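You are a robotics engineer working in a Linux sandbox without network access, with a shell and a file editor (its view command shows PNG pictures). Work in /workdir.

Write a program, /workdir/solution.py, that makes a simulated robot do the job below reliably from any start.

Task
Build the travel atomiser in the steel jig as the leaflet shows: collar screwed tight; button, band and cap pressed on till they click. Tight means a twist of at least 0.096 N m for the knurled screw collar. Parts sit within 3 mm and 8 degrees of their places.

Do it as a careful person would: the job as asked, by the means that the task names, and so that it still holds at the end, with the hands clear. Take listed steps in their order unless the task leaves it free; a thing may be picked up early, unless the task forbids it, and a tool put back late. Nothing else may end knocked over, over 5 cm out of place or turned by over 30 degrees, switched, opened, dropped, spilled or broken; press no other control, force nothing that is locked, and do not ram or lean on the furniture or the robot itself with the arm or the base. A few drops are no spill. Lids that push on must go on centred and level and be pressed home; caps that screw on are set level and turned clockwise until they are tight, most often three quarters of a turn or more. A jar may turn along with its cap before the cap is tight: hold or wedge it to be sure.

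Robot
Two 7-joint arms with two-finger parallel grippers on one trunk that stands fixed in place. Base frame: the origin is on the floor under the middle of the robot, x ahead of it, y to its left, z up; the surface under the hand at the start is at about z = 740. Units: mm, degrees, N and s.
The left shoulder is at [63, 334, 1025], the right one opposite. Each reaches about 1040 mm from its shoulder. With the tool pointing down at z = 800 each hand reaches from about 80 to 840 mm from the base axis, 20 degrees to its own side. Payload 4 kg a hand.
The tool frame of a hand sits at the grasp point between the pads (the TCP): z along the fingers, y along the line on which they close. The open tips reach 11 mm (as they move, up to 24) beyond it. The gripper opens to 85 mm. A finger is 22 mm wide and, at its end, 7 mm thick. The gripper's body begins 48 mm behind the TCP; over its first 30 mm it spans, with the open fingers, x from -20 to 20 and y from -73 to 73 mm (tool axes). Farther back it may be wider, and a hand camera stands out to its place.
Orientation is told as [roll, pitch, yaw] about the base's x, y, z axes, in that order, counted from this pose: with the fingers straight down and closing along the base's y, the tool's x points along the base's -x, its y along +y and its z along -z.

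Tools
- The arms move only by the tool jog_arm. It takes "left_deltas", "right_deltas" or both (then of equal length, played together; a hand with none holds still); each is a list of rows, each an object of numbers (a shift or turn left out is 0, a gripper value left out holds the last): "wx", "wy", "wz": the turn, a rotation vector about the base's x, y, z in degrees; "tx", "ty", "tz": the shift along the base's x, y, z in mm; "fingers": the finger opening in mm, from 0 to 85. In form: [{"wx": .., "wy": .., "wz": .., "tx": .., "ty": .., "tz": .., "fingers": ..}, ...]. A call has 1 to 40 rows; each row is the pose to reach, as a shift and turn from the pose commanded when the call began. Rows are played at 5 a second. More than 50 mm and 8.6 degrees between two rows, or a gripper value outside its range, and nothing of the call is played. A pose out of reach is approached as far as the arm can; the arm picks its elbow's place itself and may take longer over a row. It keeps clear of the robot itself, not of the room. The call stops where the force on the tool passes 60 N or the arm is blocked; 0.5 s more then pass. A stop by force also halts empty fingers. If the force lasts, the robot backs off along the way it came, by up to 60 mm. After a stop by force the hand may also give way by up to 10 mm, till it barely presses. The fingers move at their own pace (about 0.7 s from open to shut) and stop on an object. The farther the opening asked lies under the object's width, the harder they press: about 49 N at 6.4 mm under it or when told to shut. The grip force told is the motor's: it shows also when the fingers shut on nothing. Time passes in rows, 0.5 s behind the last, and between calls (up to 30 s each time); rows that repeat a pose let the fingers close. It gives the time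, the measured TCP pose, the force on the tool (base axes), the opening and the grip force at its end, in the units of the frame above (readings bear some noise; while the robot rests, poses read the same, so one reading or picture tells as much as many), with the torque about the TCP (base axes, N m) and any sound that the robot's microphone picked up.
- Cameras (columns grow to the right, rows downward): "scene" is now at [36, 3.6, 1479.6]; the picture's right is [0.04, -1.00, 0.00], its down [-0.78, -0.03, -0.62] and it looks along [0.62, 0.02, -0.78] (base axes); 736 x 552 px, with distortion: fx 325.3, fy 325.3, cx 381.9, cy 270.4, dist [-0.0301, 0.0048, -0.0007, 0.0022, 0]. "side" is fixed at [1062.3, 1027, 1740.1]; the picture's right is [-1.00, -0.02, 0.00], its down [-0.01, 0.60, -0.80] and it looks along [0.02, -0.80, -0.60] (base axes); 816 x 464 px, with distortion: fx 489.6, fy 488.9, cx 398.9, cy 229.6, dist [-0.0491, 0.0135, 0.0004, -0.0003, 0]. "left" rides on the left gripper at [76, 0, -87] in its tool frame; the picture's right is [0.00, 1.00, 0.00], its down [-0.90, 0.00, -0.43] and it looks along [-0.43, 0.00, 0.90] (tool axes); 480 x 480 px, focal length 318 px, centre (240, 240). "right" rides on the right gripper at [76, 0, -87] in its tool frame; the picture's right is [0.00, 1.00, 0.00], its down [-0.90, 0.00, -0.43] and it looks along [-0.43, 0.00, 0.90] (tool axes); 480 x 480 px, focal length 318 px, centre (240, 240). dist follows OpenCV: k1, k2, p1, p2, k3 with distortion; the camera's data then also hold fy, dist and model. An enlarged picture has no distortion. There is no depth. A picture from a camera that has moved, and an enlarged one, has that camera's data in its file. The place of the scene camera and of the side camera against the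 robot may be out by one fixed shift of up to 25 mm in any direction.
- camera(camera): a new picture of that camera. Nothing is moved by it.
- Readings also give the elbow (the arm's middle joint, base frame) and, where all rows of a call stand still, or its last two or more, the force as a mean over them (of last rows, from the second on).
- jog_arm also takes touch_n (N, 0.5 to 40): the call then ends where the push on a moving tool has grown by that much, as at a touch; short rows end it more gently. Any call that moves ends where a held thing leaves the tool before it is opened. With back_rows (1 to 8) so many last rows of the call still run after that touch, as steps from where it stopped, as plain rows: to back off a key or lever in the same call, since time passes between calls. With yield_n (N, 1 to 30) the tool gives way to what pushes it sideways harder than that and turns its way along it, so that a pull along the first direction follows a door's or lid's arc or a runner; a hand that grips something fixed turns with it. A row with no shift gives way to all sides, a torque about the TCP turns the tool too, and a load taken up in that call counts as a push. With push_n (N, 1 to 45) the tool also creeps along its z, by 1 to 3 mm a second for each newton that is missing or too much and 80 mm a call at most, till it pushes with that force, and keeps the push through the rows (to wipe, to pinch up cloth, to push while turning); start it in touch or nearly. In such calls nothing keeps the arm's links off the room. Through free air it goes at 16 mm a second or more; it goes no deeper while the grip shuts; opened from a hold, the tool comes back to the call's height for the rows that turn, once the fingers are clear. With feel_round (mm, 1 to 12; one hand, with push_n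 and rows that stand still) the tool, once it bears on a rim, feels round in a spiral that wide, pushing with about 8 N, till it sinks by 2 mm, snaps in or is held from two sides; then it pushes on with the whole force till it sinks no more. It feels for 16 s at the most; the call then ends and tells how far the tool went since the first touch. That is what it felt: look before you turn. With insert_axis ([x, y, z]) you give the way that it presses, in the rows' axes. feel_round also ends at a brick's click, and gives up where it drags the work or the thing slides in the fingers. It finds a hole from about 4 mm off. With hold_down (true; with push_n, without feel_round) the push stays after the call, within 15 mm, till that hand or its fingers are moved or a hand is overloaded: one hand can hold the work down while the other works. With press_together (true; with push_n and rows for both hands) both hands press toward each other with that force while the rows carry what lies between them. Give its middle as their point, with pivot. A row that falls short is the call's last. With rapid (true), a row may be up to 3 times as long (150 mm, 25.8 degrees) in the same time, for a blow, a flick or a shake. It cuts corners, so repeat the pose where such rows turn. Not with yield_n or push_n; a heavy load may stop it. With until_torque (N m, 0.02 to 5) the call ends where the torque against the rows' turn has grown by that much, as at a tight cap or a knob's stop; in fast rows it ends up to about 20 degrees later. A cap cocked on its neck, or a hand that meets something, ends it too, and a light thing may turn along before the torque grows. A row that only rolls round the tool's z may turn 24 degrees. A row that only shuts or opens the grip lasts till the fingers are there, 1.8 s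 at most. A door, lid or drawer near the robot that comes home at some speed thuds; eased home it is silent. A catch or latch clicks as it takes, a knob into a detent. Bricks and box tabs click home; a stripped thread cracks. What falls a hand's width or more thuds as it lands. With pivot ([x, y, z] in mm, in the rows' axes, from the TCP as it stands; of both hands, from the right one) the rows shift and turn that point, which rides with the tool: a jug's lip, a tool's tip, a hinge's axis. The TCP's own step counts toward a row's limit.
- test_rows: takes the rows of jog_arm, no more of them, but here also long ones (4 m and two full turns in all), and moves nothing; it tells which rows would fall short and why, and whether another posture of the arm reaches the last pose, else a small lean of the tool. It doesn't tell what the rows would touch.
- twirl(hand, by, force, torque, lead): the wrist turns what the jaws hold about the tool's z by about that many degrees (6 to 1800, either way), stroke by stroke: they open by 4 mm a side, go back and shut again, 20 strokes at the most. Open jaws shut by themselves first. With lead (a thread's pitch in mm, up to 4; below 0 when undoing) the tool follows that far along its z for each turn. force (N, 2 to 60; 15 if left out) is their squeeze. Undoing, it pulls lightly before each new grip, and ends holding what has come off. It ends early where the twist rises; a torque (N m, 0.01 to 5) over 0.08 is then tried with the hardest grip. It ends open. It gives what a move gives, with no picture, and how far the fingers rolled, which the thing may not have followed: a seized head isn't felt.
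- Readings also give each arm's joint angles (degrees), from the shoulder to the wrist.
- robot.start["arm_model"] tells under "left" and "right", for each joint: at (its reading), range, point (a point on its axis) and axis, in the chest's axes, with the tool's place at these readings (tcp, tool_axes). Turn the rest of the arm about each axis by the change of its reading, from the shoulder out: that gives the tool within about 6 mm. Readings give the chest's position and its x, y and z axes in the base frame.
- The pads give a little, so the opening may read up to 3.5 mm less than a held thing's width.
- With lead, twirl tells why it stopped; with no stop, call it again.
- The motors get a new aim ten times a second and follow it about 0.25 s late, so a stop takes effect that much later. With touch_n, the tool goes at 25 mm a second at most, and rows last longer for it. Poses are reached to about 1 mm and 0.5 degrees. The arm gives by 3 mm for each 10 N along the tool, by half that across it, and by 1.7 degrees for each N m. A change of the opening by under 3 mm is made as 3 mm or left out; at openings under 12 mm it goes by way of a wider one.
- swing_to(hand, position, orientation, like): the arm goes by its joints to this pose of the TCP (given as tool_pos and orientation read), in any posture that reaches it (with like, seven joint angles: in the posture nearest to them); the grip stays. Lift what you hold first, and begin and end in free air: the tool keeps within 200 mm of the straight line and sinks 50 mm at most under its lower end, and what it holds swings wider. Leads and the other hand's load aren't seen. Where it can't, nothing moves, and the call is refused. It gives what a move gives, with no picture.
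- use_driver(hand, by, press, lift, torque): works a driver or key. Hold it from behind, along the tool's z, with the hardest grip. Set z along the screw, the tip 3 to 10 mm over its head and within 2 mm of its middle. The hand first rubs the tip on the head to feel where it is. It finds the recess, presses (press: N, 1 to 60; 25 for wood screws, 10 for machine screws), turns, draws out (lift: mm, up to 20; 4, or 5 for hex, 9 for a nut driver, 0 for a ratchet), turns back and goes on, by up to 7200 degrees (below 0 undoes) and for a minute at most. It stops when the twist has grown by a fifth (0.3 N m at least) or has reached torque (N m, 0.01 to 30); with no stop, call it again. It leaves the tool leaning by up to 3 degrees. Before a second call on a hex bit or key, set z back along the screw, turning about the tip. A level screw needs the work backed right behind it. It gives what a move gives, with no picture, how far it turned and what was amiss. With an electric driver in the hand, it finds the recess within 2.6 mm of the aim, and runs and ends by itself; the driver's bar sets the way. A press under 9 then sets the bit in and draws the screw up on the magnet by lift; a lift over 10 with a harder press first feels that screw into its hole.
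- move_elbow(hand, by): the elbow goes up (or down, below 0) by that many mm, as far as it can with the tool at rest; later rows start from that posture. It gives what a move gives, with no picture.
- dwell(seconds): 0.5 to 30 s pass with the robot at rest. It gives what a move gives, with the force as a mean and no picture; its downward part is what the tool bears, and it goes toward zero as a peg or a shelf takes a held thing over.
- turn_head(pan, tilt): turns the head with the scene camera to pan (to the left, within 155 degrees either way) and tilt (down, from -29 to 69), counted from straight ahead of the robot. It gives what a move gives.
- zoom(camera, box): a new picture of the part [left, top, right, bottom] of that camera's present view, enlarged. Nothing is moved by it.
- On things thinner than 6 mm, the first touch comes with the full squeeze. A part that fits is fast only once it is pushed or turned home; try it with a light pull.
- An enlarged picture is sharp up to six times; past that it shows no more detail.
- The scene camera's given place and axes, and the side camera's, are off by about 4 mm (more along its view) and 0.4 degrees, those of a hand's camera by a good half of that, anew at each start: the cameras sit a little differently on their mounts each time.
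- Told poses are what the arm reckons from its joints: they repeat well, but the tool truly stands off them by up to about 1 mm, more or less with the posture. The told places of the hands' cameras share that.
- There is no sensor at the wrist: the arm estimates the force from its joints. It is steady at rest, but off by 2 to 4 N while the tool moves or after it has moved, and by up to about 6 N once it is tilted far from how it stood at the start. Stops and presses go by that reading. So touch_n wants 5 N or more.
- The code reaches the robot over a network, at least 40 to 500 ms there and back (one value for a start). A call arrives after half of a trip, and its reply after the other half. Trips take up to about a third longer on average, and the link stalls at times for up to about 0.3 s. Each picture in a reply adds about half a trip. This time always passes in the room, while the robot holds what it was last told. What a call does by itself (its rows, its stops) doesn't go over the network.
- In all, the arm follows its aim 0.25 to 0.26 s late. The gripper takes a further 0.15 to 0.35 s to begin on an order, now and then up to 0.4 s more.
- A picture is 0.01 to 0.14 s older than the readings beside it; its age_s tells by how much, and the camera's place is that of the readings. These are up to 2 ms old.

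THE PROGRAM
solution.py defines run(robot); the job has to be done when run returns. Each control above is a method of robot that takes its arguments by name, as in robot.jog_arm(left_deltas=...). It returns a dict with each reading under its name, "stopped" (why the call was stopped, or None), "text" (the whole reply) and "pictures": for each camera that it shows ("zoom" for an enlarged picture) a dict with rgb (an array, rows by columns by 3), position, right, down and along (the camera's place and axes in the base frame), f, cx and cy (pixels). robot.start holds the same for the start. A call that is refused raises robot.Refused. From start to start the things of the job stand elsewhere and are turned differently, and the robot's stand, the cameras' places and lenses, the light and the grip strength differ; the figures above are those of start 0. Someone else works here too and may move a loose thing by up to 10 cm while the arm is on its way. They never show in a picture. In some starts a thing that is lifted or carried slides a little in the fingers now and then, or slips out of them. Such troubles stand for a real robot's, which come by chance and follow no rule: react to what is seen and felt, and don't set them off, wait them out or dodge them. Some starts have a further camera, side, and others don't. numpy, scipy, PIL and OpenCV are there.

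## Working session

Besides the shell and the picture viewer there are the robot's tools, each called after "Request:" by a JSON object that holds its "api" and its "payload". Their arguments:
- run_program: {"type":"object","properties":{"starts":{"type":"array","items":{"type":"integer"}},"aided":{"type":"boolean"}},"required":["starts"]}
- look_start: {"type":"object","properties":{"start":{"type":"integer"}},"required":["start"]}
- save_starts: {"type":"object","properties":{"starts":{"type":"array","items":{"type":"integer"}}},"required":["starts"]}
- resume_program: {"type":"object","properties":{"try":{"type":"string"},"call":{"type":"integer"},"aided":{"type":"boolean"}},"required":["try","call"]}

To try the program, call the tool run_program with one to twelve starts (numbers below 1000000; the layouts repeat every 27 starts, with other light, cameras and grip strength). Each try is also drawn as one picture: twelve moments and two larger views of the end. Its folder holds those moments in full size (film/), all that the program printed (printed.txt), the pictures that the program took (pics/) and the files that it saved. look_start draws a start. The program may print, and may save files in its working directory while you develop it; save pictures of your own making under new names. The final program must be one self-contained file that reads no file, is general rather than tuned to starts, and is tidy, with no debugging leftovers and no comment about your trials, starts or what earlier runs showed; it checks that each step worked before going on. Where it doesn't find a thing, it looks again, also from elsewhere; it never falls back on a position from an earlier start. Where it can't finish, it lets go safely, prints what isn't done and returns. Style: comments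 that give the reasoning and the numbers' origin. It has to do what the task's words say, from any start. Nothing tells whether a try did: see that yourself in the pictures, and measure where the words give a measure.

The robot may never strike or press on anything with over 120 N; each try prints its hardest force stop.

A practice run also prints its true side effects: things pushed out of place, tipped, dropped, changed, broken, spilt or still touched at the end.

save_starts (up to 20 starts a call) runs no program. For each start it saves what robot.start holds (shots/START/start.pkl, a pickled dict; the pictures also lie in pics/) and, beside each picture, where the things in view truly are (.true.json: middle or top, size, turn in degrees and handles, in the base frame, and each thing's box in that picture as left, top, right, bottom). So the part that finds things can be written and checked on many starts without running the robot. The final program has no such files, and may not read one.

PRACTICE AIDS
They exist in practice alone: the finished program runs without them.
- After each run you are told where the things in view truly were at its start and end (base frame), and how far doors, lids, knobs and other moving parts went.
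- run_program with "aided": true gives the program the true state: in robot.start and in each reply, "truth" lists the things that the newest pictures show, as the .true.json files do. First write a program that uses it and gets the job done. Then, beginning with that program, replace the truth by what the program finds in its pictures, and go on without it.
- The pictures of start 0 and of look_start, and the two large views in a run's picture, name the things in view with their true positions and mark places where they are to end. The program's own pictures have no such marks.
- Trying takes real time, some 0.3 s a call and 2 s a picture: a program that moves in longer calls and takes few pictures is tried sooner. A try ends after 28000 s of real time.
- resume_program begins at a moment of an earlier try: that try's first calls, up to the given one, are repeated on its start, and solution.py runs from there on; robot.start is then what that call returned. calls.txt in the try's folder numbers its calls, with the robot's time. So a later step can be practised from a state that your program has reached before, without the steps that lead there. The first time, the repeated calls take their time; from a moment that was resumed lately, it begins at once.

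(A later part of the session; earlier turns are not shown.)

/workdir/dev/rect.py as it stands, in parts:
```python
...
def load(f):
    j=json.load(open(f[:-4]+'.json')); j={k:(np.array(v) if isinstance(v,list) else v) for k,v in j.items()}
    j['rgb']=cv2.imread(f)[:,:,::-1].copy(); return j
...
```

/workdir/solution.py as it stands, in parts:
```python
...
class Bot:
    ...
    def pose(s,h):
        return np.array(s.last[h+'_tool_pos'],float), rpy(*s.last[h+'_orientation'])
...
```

View /workdir/tmp/a.png

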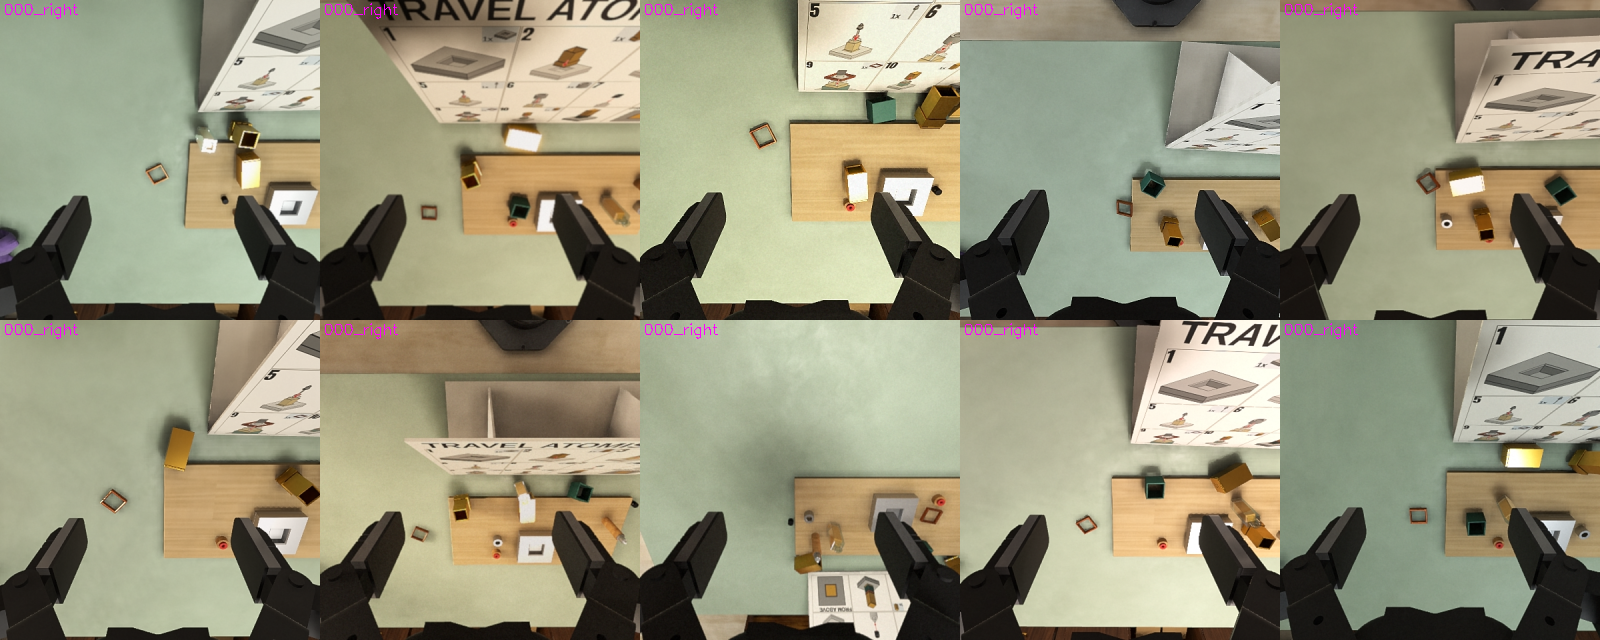

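```bash
cd /workdir; mkdir -p src; cat > src/a_geometry.py <<'EOF'
"""Builds the travel atomiser in its steel jig.

The leaflet's order is: case, vial, neck seal, pump, collar, button, sleeve, band, cap.

Every part is a square or round body with a known profile. It is found by matching the
profile's edges in the hand cameras' pictures, since the metal mirrors its surroundings and
the vial is glass. For each part a hand and a grasp are chosen that suit both the way it lies
and its place in the jig. Over the jig the part is measured in the fingers, set in under a
force limit, pressed or screwed home, and looked at again.

Units are mm, degrees and N. A pose is a 4 x 4 matrix. A part's own frame has its origin in the
middle of its foot and z along its axis, upward as it sits in the finished atomiser.
"""
import cv2
import numpy as np
from scipy import ndimage, sparse
from scipy.spatial.transform import Rotation

X, Y, Z = np.eye(3)
inv = np.linalg.inv
norm = np.linalg.norm


class Trouble(Exception):
    """A step did not work out; the text says what was seen or felt."""


# ---------------------------------------------------------------------------------------------
# Poses
# ---------------------------------------------------------------------------------------------

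def frame(R=np.eye(3), p=(0.0, 0.0, 0.0)):
    """The pose, or stack of poses, with axes R and origin p."""
    R, p = np.asarray(R, float), np.asarray(p, float)
    T = np.zeros(np.broadcast_shapes(R.shape[:-2], p.shape[:-1]) + (4, 4))
    T[..., :3, :3], T[..., :3, 3], T[..., 3, 3] = R, p, 1.0
    return T


def shift(p):
    return frame(p=p)


def turn(vector):
    """Rotation matrices for rotation vectors in degrees."""
    vector = np.asarray(vector, float)
    flat = Rotation.from_rotvec(vector.reshape(-1, 3), degrees=True).as_matrix()
    return flat.reshape(vector.shape + (3,))


def spin(degrees):
    """Poses that only turn about z."""
    return frame(turn(np.multiply.outer(degrees, Z)))


def turn_between(A, B):
    """The rotation vector, in base axes, that takes pose A's axes to pose B's."""
    return Rotation.from_matrix(B[:3, :3] @ A[:3, :3].T).as_rotvec(degrees=True)


def swing(a, b):
    """The shortest rotation vector from direction a to direction b."""
    axis = np.cross(a, b)
    return unit(axis) * np.degrees(np.arctan2(norm(axis, axis=-1), (a * b).sum(-1)))[..., None]


def turned(T, vector, pivot):
    """Pose T turned about a point."""
    return shift(pivot) @ frame(turn(vector)) @ shift(-np.asarray(pivot)) @ T


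def place(T, points):
    """Points of a pose's (or of each pose's) own frame, in the outer frame."""
    if T.ndim == 2:
        return points @ T[:3, :3].T + T[:3, 3]
    return points @ np.swapaxes(T[..., :3, :3], -1, -2) + T[..., None, :3, 3]


def unit(v):
    return v / np.maximum(norm(v, axis=-1, keepdims=True), 1e-9)


def angle(a, b):
    return np.degrees(np.arccos(np.clip((unit(a) * unit(b)).sum(-1), -1, 1)))


def wrap(degrees, period=360.0):
    return (degrees + period / 2) % period - period / 2


def heading(T):
    return np.degrees(np.arctan2(T[1, 0], T[0, 0]))


def grid(*axes):
    """All combinations of the axes' values, one to a row."""
    return np.stack(np.meshgrid(*axes, indexing="ij"), -1).reshape(-1, len(axes)).astype(float)


def box_distance(points, low, high):
    """Signed distance from points to a box along the axes."""
    d = np.maximum(np.subtract(low, points), np.subtract(points, high))
    return norm(np.maximum(d, 0), axis=-1) + np.minimum(d.max(-1), 0)


# ---------------------------------------------------------------------------------------------
# Shapes
# ---------------------------------------------------------------------------------------------

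class Wires:
    """A shape known only by straight edges, all of them taken to be in sight."""

    def __init__(self, segments, step):
        points, ways = [], []
        for a, b in np.asarray(segments, float):
            n = max(2, round(norm(b - a) / step))
            points.append(a + np.outer((np.arange(n) + 0.5) / n, b - a))
            ways.append(np.tile(unit(b - a), (n, 1)))
        self.points, self.ways = np.vstack(points), np.vstack(ways)
        self.weights = np.ones(len(self.points))
        self.middle = self.points.mean(0)

    def in_sight(self, eye):
        return np.ones(len(self.points), bool)


def outline(corners):
    return [(corners[i - 1], corners[i]) for i in range(len(corners))]


class Piece:
    """A profile of (half width, height) corners, swept round z as a square or as a circle.

    A third number in a corner is how surely its edge shows in a picture (1 if left out).
    """

    CELL, LOW, HIGH, WIDE = 0.1, -70.0, 100.0, 60.0     # the distance table; all pieces fit in it

    def __init__(self, square, profile, glass=False):
        self.square, self.glass = square, glass
        self.profile = np.array([(*corner, 1.0)[:3] for corner in profile], float)
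        polygon = self.profile[:, :2] - [0, self.LOW]
        polygon[polygon[:, 0] == 0, 0] = -1             # the axis is no surface
        solid = np.zeros((round((self.HIGH - self.LOW) / self.CELL), round(self.WIDE / self.CELL)), np.uint8)
        cv2.fillPoly(solid, [np.round(polygon / self.CELL).astype(np.int32)], 1)
        outside = cv2.distanceTransform(1 - solid, cv2.DIST_L2, cv2.DIST_MASK_PRECISE)
        inside = cv2.distanceTransform(solid, cv2.DIST_L2, cv2.DIST_MASK_PRECISE)
        self.table = (outside - np.maximum(inside - 1, 0)) * self.CELL

    def distance(self, points):
        x, y, z = points[..., 0], points[..., 1], points[..., 2]
        r = np.maximum(abs(x), abs(y)) if self.square else np.hypot(x, y)
        rc, zc = np.minimum(r, self.WIDE - 1), np.clip(z, self.LOW, self.HIGH - 1)
        near = self.table[((zc - self.LOW) / self.CELL + 0.5).astype(int), (rc / self.CELL + 0.5).astype(int)]
        return near + np.maximum(r - rc, abs(z - zc))

    def edges(self, step, least_gap):
        """Rows of point, direction, weight and, for a round wall's outline, the wall's normal."""
        rows, kept = [], []

        def line(a, b, weight, normal=(0, 0, 0)):
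            n = max(1, round(norm(b - a) / step))
            for s in (np.arange(n) + 0.5) / n:
                rows.append([*(a + s * (b - a)), *unit(b - a), weight, *normal])

        quarters = turn(np.outer([0, 90, 180, 270], Z))
        for (r, z, weight), (r2, z2, weight2) in zip(self.profile, np.roll(self.profile, -1, 0)):
            if r == 0:
                continue
            if weight and all(np.hypot(r - a, z - b) >= least_gap for a, b in kept):
                kept.append((r, z))
                if self.square:
                    for R in quarters:
                        line(R @ [r, -r, z], R @ [r, r, z], weight)
                else:
                    for R in turn(np.outer(np.linspace(0, 360, max(8, round(2 * np.pi * r / step)), False), Z)):
                        rows.append([*(R @ [r, 0, z]), *R[:, 1], weight, 0, 0, 0])
            if r == r2 and abs(z2 - z) > 2.5 and weight * weight2:
                if self.square:     # corners inside a tube are dim
                    for R in quarters:
                        line(R @ [r, r, z], R @ [r, r, z2], min(weight, weight2) * (1 if z2 > z else 0.3))
                elif z2 > z:
                    for R in turn(np.outer(np.arange(0, 360, Solid.FACET), Z)):
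                        line(R @ [r, 0, z], R @ [r, 0, z2], min(weight, weight2), R[:, 0])
        return rows


class Solid:
    """Pieces on one axis, with points along their edges every `step` mm."""

    FACET = 10.0    # a round wall's outline is taken from lines this many degrees apart

    def __init__(self, pieces, step, least_gap=0.0):
        self.pieces = pieces
        self.square = any(piece.square for piece in pieces)
        rows = np.array([row for piece in pieces for row in piece.edges(step, least_gap)])
        self.points, self.ways, self.weights, self.normals = rows[:, :3], rows[:, 3:6], rows[:, 6], rows[:, 7:]
        corners = np.vstack([piece.profile for piece in pieces])
        self.foot, self.top, self.half = corners[:, 1].min(), corners[:, 1].max(), corners[:, 0].max()
        self.middle = Z * (self.foot + self.top) / 2
        self.hull = self.points[~self.normals.any(1)]
        self.radius = norm(self.hull - self.middle, axis=1).max()

    def distance(self, points):
        return np.min([piece.distance(points) for piece in self.pieces], 0)

    def hides(self, points, eye):
        """Which points this solid hides from the eye (both in its own frame)."""
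        ray = unit(eye - points)
        nearest = ((self.middle - points) * ray).sum(1)
        close = np.flatnonzero(norm(points + ray * nearest[:, None] - self.middle, axis=1) < self.radius + 1)
        first = np.maximum(nearest[close] - self.radius, 0.4)
        # Steps of 1.2 mm cannot pass through the thinnest wall (2.5 mm) unnoticed.
        along = first[:, None] + np.arange(0, 2 * self.radius, 1.2)
        samples = points[close, None] + along[..., None] * ray[close, None]
        hidden = np.zeros(len(points), bool)
        for piece in self.pieces:
            if not piece.glass:
                hidden[close] |= (piece.distance(samples) < -0.12).any(1)
        return hidden

    def in_sight(self, eye):
        """Which edge points show from the eye (in the solid's own frame)."""
        level_ray = unit((eye - self.points) * [1, 1, 0])
        shown = abs((level_ray * self.normals).sum(1)) <= np.sin(np.radians(self.FACET / 2))
        shown[shown] = ~self.hides(self.points[shown], eye)
        return shown
EOF
cat > src/b_things.py <<'EOF'


# ---------------------------------------------------------------------------------------------
# The things of the job. Their sizes were measured in enlarged hand-camera pictures.
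# ---------------------------------------------------------------------------------------------

def square(*profile, glass=False):
    return Piece(True, profile, glass)


def round_(*profile, glass=False):
    return Piece(False, profile, glass)


class Part:
    """One part: its shape, where the pads may take it, and how it goes into the atomiser.

    holds:  (half width, from height, to height) of each wall that the pads may take
    seat:   height of its foot over the jig's foot once it is home
    """

    def __init__(self, name, pieces, holds, seat, either_way_up=False):
        self.name, self.holds, self.seat, self.either_way_up = name, holds, seat, either_way_up
        size = max(np.ptp(piece.profile[:, 1]) + 2 * piece.profile[:, 0].max() for piece in pieces)
        self.solid = Solid(pieces, step=np.clip(size / 30, 1.0, 2.5))
        self.sketch = Solid(pieces, step=np.clip(size / 14, 2.5, 5.0), least_gap=2.2)   # for searching


def tube(outer, inner, height, chamfer):
    return square((outer, 0), (outer, height), (inner, height - chamfer), (inner + chamfer, height))


CASE = Part("case", [square((0, 0), (17.2, 0), (17.2, 20), (14.75, 20, 0.5), (14.75, 61.7), (13.4, 61.7),
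                            (12.2, 60.4), (12.2, 4, 0), (0, 4))],
            holds=[(14.75, 22, 61.7)], seat=8.0)
VIAL = Part("vial", [square((0, 0), (11.6, 0), (11.6, 69.6), (0, 69.6), glass=True),
                     round_((8, 69.6, 0.5), (8, 79.6), (5.8, 79.6, 0.5), (5.8, 69.6, 0), glass=True),
                     square((0, 4), (9, 4), (9, 58), (0, 58))],     # the scent in it
            holds=[(11.6, 0, 69.6)], seat=12.0)
SEAL = Part("neck seal", [round_((8, 5), (8, 10), (4.25, 10), (2.7, 8.5), (2.7, 0, 0.5), (5.3, 0), (5.3, 5, 0.5))],
            holds=[(8.0, 5, 10)], seat=86.6)
PUMP = Part("pump", [round_((0, 0), (2, 0), (2, 58, 0.5), (8, 58), (8, 61), (6, 61, 0.5), (6, 72), (5, 73),
                            (2.25, 73, 0.5), (2.25, 78.6), (0, 78.6))],
            holds=[(6.0, 61, 72), (8.0, 58, 61)], seat=38.6)
COLLAR = Part("collar", [round_((11.6, 0), (11.6, 18), (6.9, 18), (6.9, 15.5, 0.3), (8.8, 15.5, 0), (8.8, 0))],
              holds=[(11.6, 0, 18)], seat=84.1)
BUTTON = Part("button", [round_((7, 0), (7, 13), (6, 14), (0, 14), (0, 6), (2.8, 6, 0), (2.8, 0))],
              holds=[(7.0, 0, 13)], seat=111.6)
SLEEVE = Part("sleeve", [square((18.15, 0), (18.15, 32.5), (16.5, 32.5), (15.3, 31.3), (15.3, 1.2), (16.5, 0))],
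              holds=[(18.15, 0, 32.5)], seat=28.0, either_way_up=True)
BAND = Part("band", [square((18.5, 0), (18.5, 9.2), (16.5, 9.2), (15.3, 8), (15.3, 1.2), (16.5, 0))],
            holds=[(18.5, 0, 9.2)], seat=60.5, either_way_up=True)
CAP = Part("cap", [square((17.2, 0), (17.2, 62.6), (0, 62.6), (0, 59.6), (12.4, 59.6, 0), (12.4, 1.6), (14, 0))],
           holds=[(17.2, 0, 62.6)], seat=69.7)
PARTS = [CASE, VIAL, SEAL, PUMP, COLLAR, BUTTON, SLEEVE, BAND, CAP]     # in the leaflet's order

JIG_PIECES = [square((0, 0), (45, 0, 0.3), (45, 24), (19.9, 24), (17.9, 21.9), (17.9, 8, 0.3), (0, 8))]
JIG = Solid(JIG_PIECES, step=3.0)
JIG_SKETCH = Solid(JIG_PIECES, step=6.0, least_gap=3.0)

# The board's frame lies in the middle of its top, with y along it and x from the leaflet toward
# the jig. The jig and the wooden posts that hold the seal and the pump are fixed to it.
BOARD_HALF, BOARD_THICK = np.array([110.0, 220.0]), 12.0
BOARD = Wires(outline([(*(BOARD_HALF * s), 0) for s in ((1, 1), (-1, 1), (-1, -1), (1, -1))]), step=8.0)
JIG_ON_BOARD = shift((30, 0, 0))
POSTS = {SEAL: (Solid([round_((12.2, 0), (12.2, 12), (6, 12, 0), (6, 0, 0))], step=2.0), shift((60, -100, 0)), 7.0),
         PUMP: (Solid([round_((10, 0), (10, 62), (3, 62, 0), (3, 0, 0))], step=2.5), shift((-45, 170, 0)), 4.0)}

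# The leaflet is an A3 sheet on a stand, leaning back. Its frame lies on the table under the
# middle of its lower edge, with x out of its face and y along that edge.
LEAFLET_HALF, LEAFLET_HIGH, LEAFLET_DEEP, LEAFLET_LEAN = 210.0, 265.0, 193.0, 28.0
EOF
cat > src/d_arm.py <<'EOF'


# ---------------------------------------------------------------------------------------------
# The hand and the arm
# ---------------------------------------------------------------------------------------------

DOWN = np.diag([-1.0, 1.0, -1.0])       # the tool's axes at orientation [0, 0, 0]
PAD_HALF, PAD_LONG, PAD_THICK = 11.0, 37.5, 7.0
WIDE_OPEN = 85.0


def tip(opening):
    """How far the finger tips reach beyond the TCP: 11 mm when open, 24 mm when shut.

    Each pad rides on a link of 57.5 mm that stands straight at an opening of 11 mm.
    """
    return np.sqrt(57.5 ** 2 - (opening / 2 - 5.5) ** 2) - 33.0


def hand_balls(opening):
    """The hand as balls (x, y, z, radius) in the tool frame, the pads' first.

    The sizes come from pictures of the hand. From the knuckles back the balls are a few mm
    too large, as those parts swing wider when the tool is a little off.
    """
    y, t = opening / 2, tip(opening)
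    pad = [(x, y + 3.5, t - back, 3.5) for x in (-7.5, 0, 7.5) for back in (3.5, 10, 18, 26, 34)]
    pad += [(x, y + out, t, 0) for x in (-PAD_HALF, PAD_HALF) for out in (0, PAD_THICK)]
    links = [(0, y + 7, t - back, 7) for back in (13, 22, 32)]
    links += [(x, y + 9, t - 45, 8) for x in (-9, 9)]
    for s in (0, 0.35, 0.7, 1):
        links += [(x, (1 - s) * (y + 24) + s * 63, (1 - s) * (t - 52) - s * 80, 12) for x in (-6, 6)]
    links += [(x, 0.6 * (y + 9) + 5, 0.6 * (t - 45) - 32, 9) for x in (-13, 13)]
    body = [(x, side, -58, 12) for x in (-9, 9) for side in (-24, -8, 8, 24)]
    body += [(0, side, -88, 25) for side in (-22, 22)]
    body += [(0, 0, -back, 44) for back in (130, 165, 200, 240)] + [(0, 0, -WRIST, 58)]
    body += [(-43, 0, -92, 22), (-43, 0, -112, 22), (82, 0, -97, 28), (55, 0, -110, 14)]     # fittings, camera
    body += [(58, side, -150, 31) for side in (-26, 26)]
    mirror = [1, -1, 1, 1]
    return np.vstack([pad, np.multiply(pad, mirror), links, np.multiply(links, mirror), body])


PAD_BALLS = 38

# From robot.start["arm_model"]: shoulder to elbow, elbow to wrist, wrist to TCP.
UPPER_ARM, FOREARM, WRIST = 420.8, 314.4, 309.5
REACH = 729.0       # of the wrist; at the full 735 mm the elbow is straight and the arm loses control


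class Arm:
    """One arm: its readings, a model of its posture, and moves to poses in the base frame."""

    def __init__(self, robot, side):
        self.robot, self.side = robot, side
        self.sign = 1 if side == "left" else -1
        first_joints = np.array(robot.start["arm_model"][side]["point"][:2])
        self.shoulder = np.add(robot.start["chest position"], [*first_joints[0, :2], first_joints[1, 2]])
        self.mount = np.eye(4)      # the hand camera's true pose in its told frame
        self.opening = WIDE_OPEN    # as last asked for
        self.read(robot.start)
        self.aim = self.pose        # rows count from the pose last asked for, not from the one read

    def read(self, reply):
        def value(name):
            return np.array(reply[f"{self.side}_{name}"], float)

        axes = Rotation.from_euler("xyz", value("orientation"), degrees=True).as_matrix() @ DOWN
        self.pose = frame(axes, value("tool_pos"))
        self.force, self.torque = value("contact_force"), value("torque")
        self.width, self.joints, self.elbow = float(value("grip_width")), value("joint angles"), value("elbow")
        self.stopped, self.text = reply["stopped"], reply["text"]

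    def posture(self, poses):
        """For tool poses: the wrist's distance from the shoulder, the forearm's direction, and
        the wrist's bend (joint 6) and roll (joint 7), with the elbow up and a little outward."""
        along = poses[..., :3, 2]
        arm = poses[..., :3, 3] - WRIST * along - self.shoulder
        reach = norm(arm, axis=-1)
        way = arm / reach[..., None]
        d = np.clip(reach, 150, UPPER_ARM + FOREARM - 0.1)[..., None]
        ahead = (d ** 2 + UPPER_ARM ** 2 - FOREARM ** 2) / (2 * d)
        out = unit(np.cross(Z, way))
        up = unit(np.cross(way, out) + 0.3 * self.sign * out)
        forearm = unit((d - ahead) * way - np.sqrt(UPPER_ARM ** 2 - ahead ** 2) * up)
        roll = np.degrees(np.arctan2(-(forearm * poses[..., :3, 1]).sum(-1), (forearm * poses[..., :3, 0]).sum(-1)))
        return reach, forearm, angle(forearm, along), roll

    def strain(self, poses):
        """0 for easy poses, rising toward the joints' ends (117 and 175 degrees), else infinite."""
        reach, _, bend, roll = self.posture(poses)
        cost = (np.maximum(reach - 690, 0) / 30) ** 2 + (np.maximum(bend - 95, 0) / 15) ** 2
        cost += (np.maximum(abs(roll) - 120, 0) / 35) ** 2 + (np.maximum(35 - bend, 0) / 15) ** 2
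        return np.where((reach < REACH) & (reach > 330) & (bend < 112) & (bend > 12) & (abs(roll) < 163), cost, np.inf)

    def rows(self, poses, start, fingers=None):
        rows = []
        for T in poses:
            step = np.r_[T[:3, 3] - start[:3, 3], turn_between(start, T)]
            rows.append(dict(zip(("tx", "ty", "tz", "wx", "wy", "wz"), map(float, step))))
            if fingers is not None:
                rows[-1]["fingers"] = float(fingers)
        return rows

    def can_follow(self, poses):
        """Asks the robot whether its joints allow this path."""
        picked = np.unique(np.linspace(0, len(poses) - 1, 30).round().astype(int))
        rows = self.rows([poses[i] for i in picked], self.aim)
        return "fall short" not in self.robot.test_rows(**{self.side + "_deltas": rows})["text"]

    def play(self, poses, fingers=None, **guard):
        """Plays one pose to a row. Returns whether the last one was reached without a stop."""
        if fingers is not None:
            self.opening = fingers
        for first in range(0, len(poses), 40):
            chunk = poses[first:first + 40]
            reply = self.robot.jog_arm(**{self.side + "_deltas": self.rows(chunk, self.aim, fingers)}, **guard)
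            self.read(reply)
            if self.stopped or "out of reach" in self.text:
                self.aim = self.pose
                return False
            self.aim = chunk[-1]
        return True

    def line(self, goal, speed=200.0, start=None):
        """Rows from the present aim straight to the goal. Rows last 0.2 s and may turn 8.6 degrees."""
        start = self.aim if start is None else start
        way, twist = goal[:3, 3] - start[:3, 3], turn_between(start, goal)
        n = int(max(1, np.ceil(norm(way) / (0.2 * speed)), np.ceil(norm(twist) / 8)))
        return [frame(turn(twist * s) @ start[:3, :3], start[:3, 3] + way * s) for s in np.arange(1, n + 1) / n]

    def move(self, goal, speed=200.0, fingers=None, **guard):
        return self.play(self.line(goal, speed), fingers, **guard)

    def move_exactly(self, goal, speed=200.0, fingers=None):
        """The arm leaves out a last step under 1 mm or 0.5 degrees, so this ends with a larger
        one, from above, and a row at rest for the arm to catch up."""
        before = frame(turn(1.2 * goal[:3, 2]) @ goal[:3, :3], goal[:3, 3] + 3 * Z)
        return self.play(self.line(before, speed) + [goal, goal], fingers)

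    def set_fingers(self, opening):
        self.play([self.aim] * 3, opening)
EOF
cat > src/c_views.py <<'EOF'


# ---------------------------------------------------------------------------------------------
# Pictures
# ---------------------------------------------------------------------------------------------

# The hand camera in the tool frame, as told: its axes are the picture's right, down and along.
HAND_CAMERA = frame(np.array([[0, 1, 0], [-0.9029, 0, -0.4299], [-0.4299, 0, 0.9029]]).T, (76, 0, -87))
HAND_F, HAND_SIZE = 318.2, 480


class View:
    """A picture with its camera. `mount` is the camera's true pose in its told frame."""

    def __init__(self, picture, mount=np.eye(4)):
        axes = np.stack([picture["right"], picture["down"], picture["along"]], 1)
        self.told = frame(Rotation.from_matrix(axes).as_matrix(), picture["position"])
        self.tool = self.told @ inv(HAND_CAMERA)
        self.set_mount(mount)
        self.f, self.rgb = picture["f"], np.ascontiguousarray(picture["rgb"])
        self.centre = np.array([picture["cx"], picture["cy"]]) - 0.5    # pixel middles are whole numbers
        if "dist" in picture:
            lens = np.array([[self.f, 0, self.centre[0]], [0, self.f, self.centre[1]], [0, 0, 1]])
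            self.rgb = cv2.undistort(self.rgb, lens, np.asarray(picture["dist"], float))
        self.size = np.array(self.rgb.shape[1::-1])
        self.smooth = cv2.GaussianBlur(self.rgb.astype(np.float32), (0, 0), 0.7)

    def set_mount(self, mount):
        self.pose = self.told @ mount
        self.eye = self.pose[:3, 3]

    def local(self, points):
        return (points - self.eye) @ self.pose[:3, :3]

    def pixel(self, points):
        q = self.local(points)
        return self.centre + self.f * q[..., :2] / np.maximum(q[..., 2:], 1.0)

    def inside(self, pixels, margin=3):
        return ((pixels >= margin) & (pixels <= self.size - 1 - margin)).all(-1)

    def sample(self, image, pixels):
        """An image of this view's size, read at a two-dimensional array of pixel positions."""
        return cv2.remap(image, pixels.astype(np.float32), None, cv2.INTER_LINEAR, borderMode=cv2.BORDER_REPLICATE)


def board_by_colour(view, table_z):
    """The board's middle, roughly: the patch of its size that is redder than all four sides."""
    cell = 4.0
    xs, ys = np.arange(300, 1050, cell), np.arange(-700, 700, cell)
    pixels = view.pixel(grid(xs, ys, [table_z + BOARD_THICK]).reshape(len(xs), len(ys), 3))
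    rgb = view.sample(view.smooth, pixels) + 5
    # Wood has a red share 0.08 over its green; the table, the leaflet and the arms have about none.
    red = np.clip((rgb[..., 0] - rgb[..., 1]) / rgb.sum(-1), 0.0, 0.09) * view.inside(pixels)
    deep, long = np.round(2 * BOARD_HALF / cell).astype(int)
    sides = [np.roll(ndimage.uniform_filter(red, (8, long)), s * (deep // 2 + 6), 0) for s in (-1, 1)]
    sides += [np.roll(ndimage.uniform_filter(red, (deep, 8)), s * (long // 2 + 6), 1) for s in (-1, 1)]
    score = ndimage.uniform_filter(red, (deep, long)) - np.max(sides, 0)
    i, j = np.unravel_index(score.argmax(), score.shape)
    return np.array([xs[i], ys[j], table_z + BOARD_THICK]), score[i, j]
EOF
cat > dev/build.py <<'EOF'
import sys,glob
src=''.join(open(f).read() for f in sorted(glob.glob('/workdir/src/*.py')))
open('/workdir/dev/sol.py','w').write(src)
for f in sys.argv[1:]: src+='\n\n'+open(f).read()
open('/workdir/solution.py','w').write(src)
EOF
python3 dev/build.py; cd dev; python3 -c "
from sol import *
import pickle,json,time
for s in range(30):
    st=pickle.load(open(f'../shots/{s}/start.pkl','rb'))
    T={t['name']:t for c in ('scene','side','left','right') for t in json.load(open(f'../shots/{s}/pics/000_{c}.true.json'))['things']}
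    p=np.array(T['atomiser pump']['centre']); b=p+np.array([45,-170,0])*np.sign(T['atomiser pump']['yaw'])
    c,sc=board_by_colour(View(st['pictures']['scene']),740)
    class R: start=st
    o=[]
    for h in ('left','right'):
        a=Arm(R,h); o+=[np.round([a.posture(a.pose)[2]-a.joints[5],a.posture(a.pose)[3]*a.sign-a.joints[6]])]
    print(s,(c-b)[:2],round(sc,3),*o)
for p in PARTS: print(p.name,len(p.solid.points),len(p.sketch.points))
"
```

```text
0 [-3.  2.] 0.045 [ -4. 322.] [ 1. -4.]
1 [25.  2.] 0.057 [-1.  3.] [-3.  9.]
2 [-7.  2.] 0.058 [ 1. -3.] [-2.  7.]
3 [385. 806.] 0.037 [-0.  1.] [ -5. 321.]
4 [-263.  -40.] 0.039 [ 0. -1.] [ 0. -2.]
5 [-3.  6.] 0.053 [ 1. -6.] [-2.  6.]
6 [23. 14.] 0.029 [ 1. -5.] [ -2. 328.]
7 [ 153. -564.] 0.016 [ 1. -8.] [-1.  5.]
8 [ -5. -10.] 0.063 [ 1. -4.] [ 1. -4.]
9 [3. 6.] 0.033 [  1. -14.] [ 0. -1.]
10 [ 5. 14.] 0.048 [-6. 17.] [-3.  9.]
11 [7. 2.] 0.033 [-4. 12.] [ 0. -1.]
12 [ 211. -568.] 0.022 [ 0. -2.] [-10.  22.]
13 [ 1. 18.] 0.037 [-0.  1.] [-6. 14.]
14 [271. 332.] 0.023 [ 0. -2.] [-2.  8.]
15 [-9. 10.] 0.028 [ 1. -6.] [ 1. -5.]
16 [-15.   0.] 0.047 [-1.  5.] [-3.  8.]
17 [ 7. -6.] 0.035 [ 1. -5.] [-13.  29.]
18 [11. 26.] 0.05 [ 1. -6.] [ 0. -1.]
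19 [11. -4.] 0.029 [-0.  1.] [-7. 18.]
20 [-19.   0.] 0.051 [ 1. -3.] [-2.  7.]
21 [-299.   20.] 0.043 [ 1. -7.] [ 0. -0.]
22 [-3.  2.] 0.043 [-0.  1.] [-5. 13.]
23 [ 9. -6.] 0.033 [-2.  6.] [-8. 19.]
24 [-13.   6.] 0.049 [-17.  31.] [-1.  4.]
25 [ 17. -10.] 0.048 [-10.  20.] [-2.  6.]
26 [ -7. -12.] 0.031 [ 1. -4.] [-11.  24.]
27 [ 9. -2.] 0.044 [-2.  7.] [ 1. -6.]
28 [9. 6.] 0.042 [ 1. -4.] [-5. 14.]
29 [ 5. 10.] 0.05 [-1.  3.] [-2.  6.]
case 392 172
vial 527 272
neck seal 587 229
pump 1195 636
collar 678 315
button 612 224
sleeve 452 156
band 560 180
cap 296 152
```

```bash
cd /workdir && ls -la . src dev && cat src/a_geometry.py
```

```text
.:
total 104
drwxr-xr-x  9 agent agent  4096 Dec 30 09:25 .
drwxr-xr-x 22 root  root   4096 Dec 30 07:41 ..
drwxr-xr-x  2 agent agent  4096 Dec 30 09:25 dev
drwxr-xr-x  2 agent agent  4096 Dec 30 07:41 pics
drwxr-xr-x  7 agent agent  4096 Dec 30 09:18 runs
drwxr-xr-x 32 agent agent  4096 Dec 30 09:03 shots
-rw-r--r--  1 agent agent 24153 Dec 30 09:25 solution.py
drwxr-xr-x  2 agent agent  4096 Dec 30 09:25 src
drwxr-xr-x  3 agent agent  4096 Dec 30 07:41 start0
drwxr-xr-x  2 agent agent  4096 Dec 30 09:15 tmp
-rw-r--r--  1 agent agent 37294 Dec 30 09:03 truth.txt

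dev:
total 76
drwxr-xr-x 2 agent agent  4096 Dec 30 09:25 .
drwxr-xr-x 9 agent agent  4096 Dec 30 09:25 ..
-rw-r--r-- 1 agent agent   229 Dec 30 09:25 build.py
-rw-r--r-- 1 agent agent  2478 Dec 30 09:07 explib.py
-rw-r--r-- 1 agent agent  1423 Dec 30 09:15 fitjig.py
-rw-r--r-- 1 agent agent  1983 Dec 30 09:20 fitpads.py
-rw-r--r-- 1 agent agent  2635 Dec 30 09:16 fitparts.py
-rw-r--r-- 1 agent agent  6295 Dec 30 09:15 g0.py
-rw-r--r-- 1 agent agent   719 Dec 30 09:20 handrect.py
-rw-r--r-- 1 agent agent   783 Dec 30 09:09 mont.py
-rw-r--r-- 1 agent agent   457 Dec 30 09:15 mount8.pkl
-rw-r--r-- 1 agent agent  1076 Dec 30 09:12 rect.py
-rw-r--r-- 1 agent agent 24153 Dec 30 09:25 sol.py

src:
total 40
drwxr-xr-x 2 agent agent 4096 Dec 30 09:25 .
drwxr-xr-x 9 agent agent 4096 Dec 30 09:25 ..
-rw-r--r-- 1 agent agent 9604 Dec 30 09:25 a_geometry.py
-rw-r--r-- 1 agent agent 4207 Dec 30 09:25 b_things.py
-rw-r--r-- 1 agent agent 3101 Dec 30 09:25 c_views.py
-rw-r--r-- 1 agent agent 7241 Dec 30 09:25 d_arm.py
"""Builds the travel atomiser in its steel jig.

The leaflet's order is: case, vial, neck seal, pump, collar, button, sleeve, band, cap.

Every part is a square or round body with a known profile. It is found by matching the
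profile's edges in the hand cameras' pictures, since the metal mirrors its surroundings and
the vial is glass. For each part a hand and a grasp are chosen that suit both the way it lies
and its place in the jig. Over the jig the part is measured in the fingers, set in under a
force limit, pressed or screwed home, and looked at again.

Units are mm, degrees and N. A pose is a 4 x 4 matrix. A part's own frame has its origin in the
middle of its foot and z along its axis, upward as it sits in the finished atomiser.
"""
import cv2
import numpy as np
from scipy import ndimage, sparse
from scipy.spatial.transform import Rotation

X, Y, Z = np.eye(3)
inv = np.linalg.inv
norm = np.linalg.norm


class Trouble(Exception):
    """A step did not work out; the text says what was seen or felt."""


# ---------------------------------------------------------------------------------------------
# Poses
# ---------------------------------------------------------------------------------------------

def frame(R=np.eye(3), p=(0.0, 0.0, 0.0)):
    """The pose, or stack of poses, with axes R and origin p."""
    R, p = np.asarray(R, float), np.asarray(p, float)
    T = np.zeros(np.broadcast_shapes(R.shape[:-2], p.shape[:-1]) + (4, 4))
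    T[..., :3, :3], T[..., :3, 3], T[..., 3, 3] = R, p, 1.0
    return T


def shift(p):
    return frame(p=p)


def turn(vector):
    """Rotation matrices for rotation vectors in degrees."""
    vector = np.asarray(vector, float)
    flat = Rotation.from_rotvec(vector.reshape(-1, 3), degrees=True).as_matrix()
    return flat.reshape(vector.shape + (3,))


def spin(degrees):
    """Poses that only turn about z."""
    return frame(turn(np.multiply.outer(degrees, Z)))


def turn_between(A, B):
    """The rotation vector, in base axes, that takes pose A's axes to pose B's."""
    return Rotation.from_matrix(B[:3, :3] @ A[:3, :3].T).as_rotvec(degrees=True)


def swing(a, b):
    """The shortest rotation vector from direction a to direction b."""
    axis = np.cross(a, b)
    return unit(axis) * np.degrees(np.arctan2(norm(axis, axis=-1), (a * b).sum(-1)))[..., None]


def turned(T, vector, pivot):
    """Pose T turned about a point."""
    return shift(pivot) @ frame(turn(vector)) @ shift(-np.asarray(pivot)) @ T


def place(T, points):
    """Points of a pose's (or of each pose's) own frame, in the outer frame."""
    if T.ndim == 2:
        return points @ T[:3, :3].T + T[:3, 3]
    return points @ np.swapaxes(T[..., :3, :3], -1, -2) + T[..., None, :3, 3]


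def unit(v):
    return v / np.maximum(norm(v, axis=-1, keepdims=True), 1e-9)


def angle(a, b):
    return np.degrees(np.arccos(np.clip((unit(a) * unit(b)).sum(-1), -1, 1)))


def wrap(degrees, period=360.0):
    return (degrees + period / 2) % period - period / 2


def heading(T):
    return np.degrees(np.arctan2(T[1, 0], T[0, 0]))


def grid(*axes):
    """All combinations of the axes' values, one to a row."""
    return np.stack(np.meshgrid(*axes, indexing="ij"), -1).reshape(-1, len(axes)).astype(float)


def box_distance(points, low, high):
    """Signed distance from points to a box along the axes."""
    d = np.maximum(np.subtract(low, points), np.subtract(points, high))
    return norm(np.maximum(d, 0), axis=-1) + np.minimum(d.max(-1), 0)


# ---------------------------------------------------------------------------------------------
# Shapes
# ---------------------------------------------------------------------------------------------

class Wires:
    """A shape known only by straight edges, all of them taken to be in sight."""

    def __init__(self, segments, step):
        points, ways = [], []
        for a, b in np.asarray(segments, float):
            n = max(2, round(norm(b - a) / step))
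            points.append(a + np.outer((np.arange(n) + 0.5) / n, b - a))
            ways.append(np.tile(unit(b - a), (n, 1)))
        self.points, self.ways = np.vstack(points), np.vstack(ways)
        self.weights = np.ones(len(self.points))
        self.middle = self.points.mean(0)

    def in_sight(self, eye):
        return np.ones(len(self.points), bool)


def outline(corners):
    return [(corners[i - 1], corners[i]) for i in range(len(corners))]


class Piece:
    """A profile of (half width, height) corners, swept round z as a square or as a circle.

    A third number in a corner is how surely its edge shows in a picture (1 if left out).
    """

    CELL, LOW, HIGH, WIDE = 0.1, -70.0, 100.0, 60.0     # the distance table; all pieces fit in it

    def __init__(self, square, profile, glass=False):
        self.square, self.glass = square, glass
        self.profile = np.array([(*corner, 1.0)[:3] for corner in profile], float)
        polygon = self.profile[:, :2] - [0, self.LOW]
        polygon[polygon[:, 0] == 0, 0] = -1             # the axis is no surface
        solid = np.zeros((round((self.HIGH - self.LOW) / self.CELL), round(self.WIDE / self.CELL)), np.uint8)
        cv2.fillPoly(solid, [np.round(polygon / self.CELL).astype(np.int32)], 1)
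        outside = cv2.distanceTransform(1 - solid, cv2.DIST_L2, cv2.DIST_MASK_PRECISE)
        inside = cv2.distanceTransform(solid, cv2.DIST_L2, cv2.DIST_MASK_PRECISE)
        self.table = (outside - np.maximum(inside - 1, 0)) * self.CELL

    def distance(self, points):
        x, y, z = points[..., 0], points[..., 1], points[..., 2]
        r = np.maximum(abs(x), abs(y)) if self.square else np.hypot(x, y)
        rc, zc = np.minimum(r, self.WIDE - 1), np.clip(z, self.LOW, self.HIGH - 1)
        near = self.table[((zc - self.LOW) / self.CELL + 0.5).astype(int), (rc / self.CELL + 0.5).astype(int)]
        return near + np.maximum(r - rc, abs(z - zc))

    def edges(self, step, least_gap):
        """Rows of point, direction, weight and, for a round wall's outline, the wall's normal."""
        rows, kept = [], []

        def line(a, b, weight, normal=(0, 0, 0)):
            n = max(1, round(norm(b - a) / step))
            for s in (np.arange(n) + 0.5) / n:
                rows.append([*(a + s * (b - a)), *unit(b - a), weight, *normal])

        quarters = turn(np.outer([0, 90, 180, 270], Z))
        for (r, z, weight), (r2, z2, weight2) in zip(self.profile, np.roll(self.profile, -1, 0)):
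            if r == 0:
                continue
            if weight and all(np.hypot(r - a, z - b) >= least_gap for a, b in kept):
                kept.append((r, z))
                if self.square:
                    for R in quarters:
                        line(R @ [r, -r, z], R @ [r, r, z], weight)
                else:
                    for R in turn(np.outer(np.linspace(0, 360, max(8, round(2 * np.pi * r / step)), False), Z)):
                        rows.append([*(R @ [r, 0, z]), *R[:, 1], weight, 0, 0, 0])
            if r == r2 and abs(z2 - z) > 2.5 and weight * weight2:
                if self.square:     # corners inside a tube are dim
                    for R in quarters:
                        line(R @ [r, r, z], R @ [r, r, z2], min(weight, weight2) * (1 if z2 > z else 0.3))
                elif z2 > z:
                    for R in turn(np.outer(np.arange(0, 360, Solid.FACET), Z)):
                        line(R @ [r, 0, z], R @ [r, 0, z2], min(weight, weight2), R[:, 0])
        return rows


class Solid:
    """Pieces on one axis, with points along their edges every `step` mm."""

    FACET = 10.0    # a round wall's outline is taken from lines this many degrees apart

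    def __init__(self, pieces, step, least_gap=0.0):
        self.pieces = pieces
        self.square = any(piece.square for piece in pieces)
        rows = np.array([row for piece in pieces for row in piece.edges(step, least_gap)])
        self.points, self.ways, self.weights, self.normals = rows[:, :3], rows[:, 3:6], rows[:, 6], rows[:, 7:]
        corners = np.vstack([piece.profile for piece in pieces])
        self.foot, self.top, self.half = corners[:, 1].min(), corners[:, 1].max(), corners[:, 0].max()
        self.middle = Z * (self.foot + self.top) / 2
        self.hull = self.points[~self.normals.any(1)]
        self.radius = norm(self.hull - self.middle, axis=1).max()

    def distance(self, points):
        return np.min([piece.distance(points) for piece in self.pieces], 0)

    def hides(self, points, eye):
        """Which points this solid hides from the eye (both in its own frame)."""
        ray = unit(eye - points)
        nearest = ((self.middle - points) * ray).sum(1)
        close = np.flatnonzero(norm(points + ray * nearest[:, None] - self.middle, axis=1) < self.radius + 1)
        first = np.maximum(nearest[close] - self.radius, 0.4)
        # Steps of 1.2 mm cannot pass through the thinnest wall (2.5 mm) unnoticed.
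        along = first[:, None] + np.arange(0, 2 * self.radius, 1.2)
        samples = points[close, None] + along[..., None] * ray[close, None]
        hidden = np.zeros(len(points), bool)
        for piece in self.pieces:
            if not piece.glass:
                hidden[close] |= (piece.distance(samples) < -0.12).any(1)
        return hidden

    def in_sight(self, eye):
        """Which edge points show from the eye (in the solid's own frame)."""
        level_ray = unit((eye - self.points) * [1, 1, 0])
        shown = abs((level_ray * self.normals).sum(1)) <= np.sin(np.radians(self.FACET / 2))
        shown[shown] = ~self.hides(self.points[shown], eye)
        return shown
```

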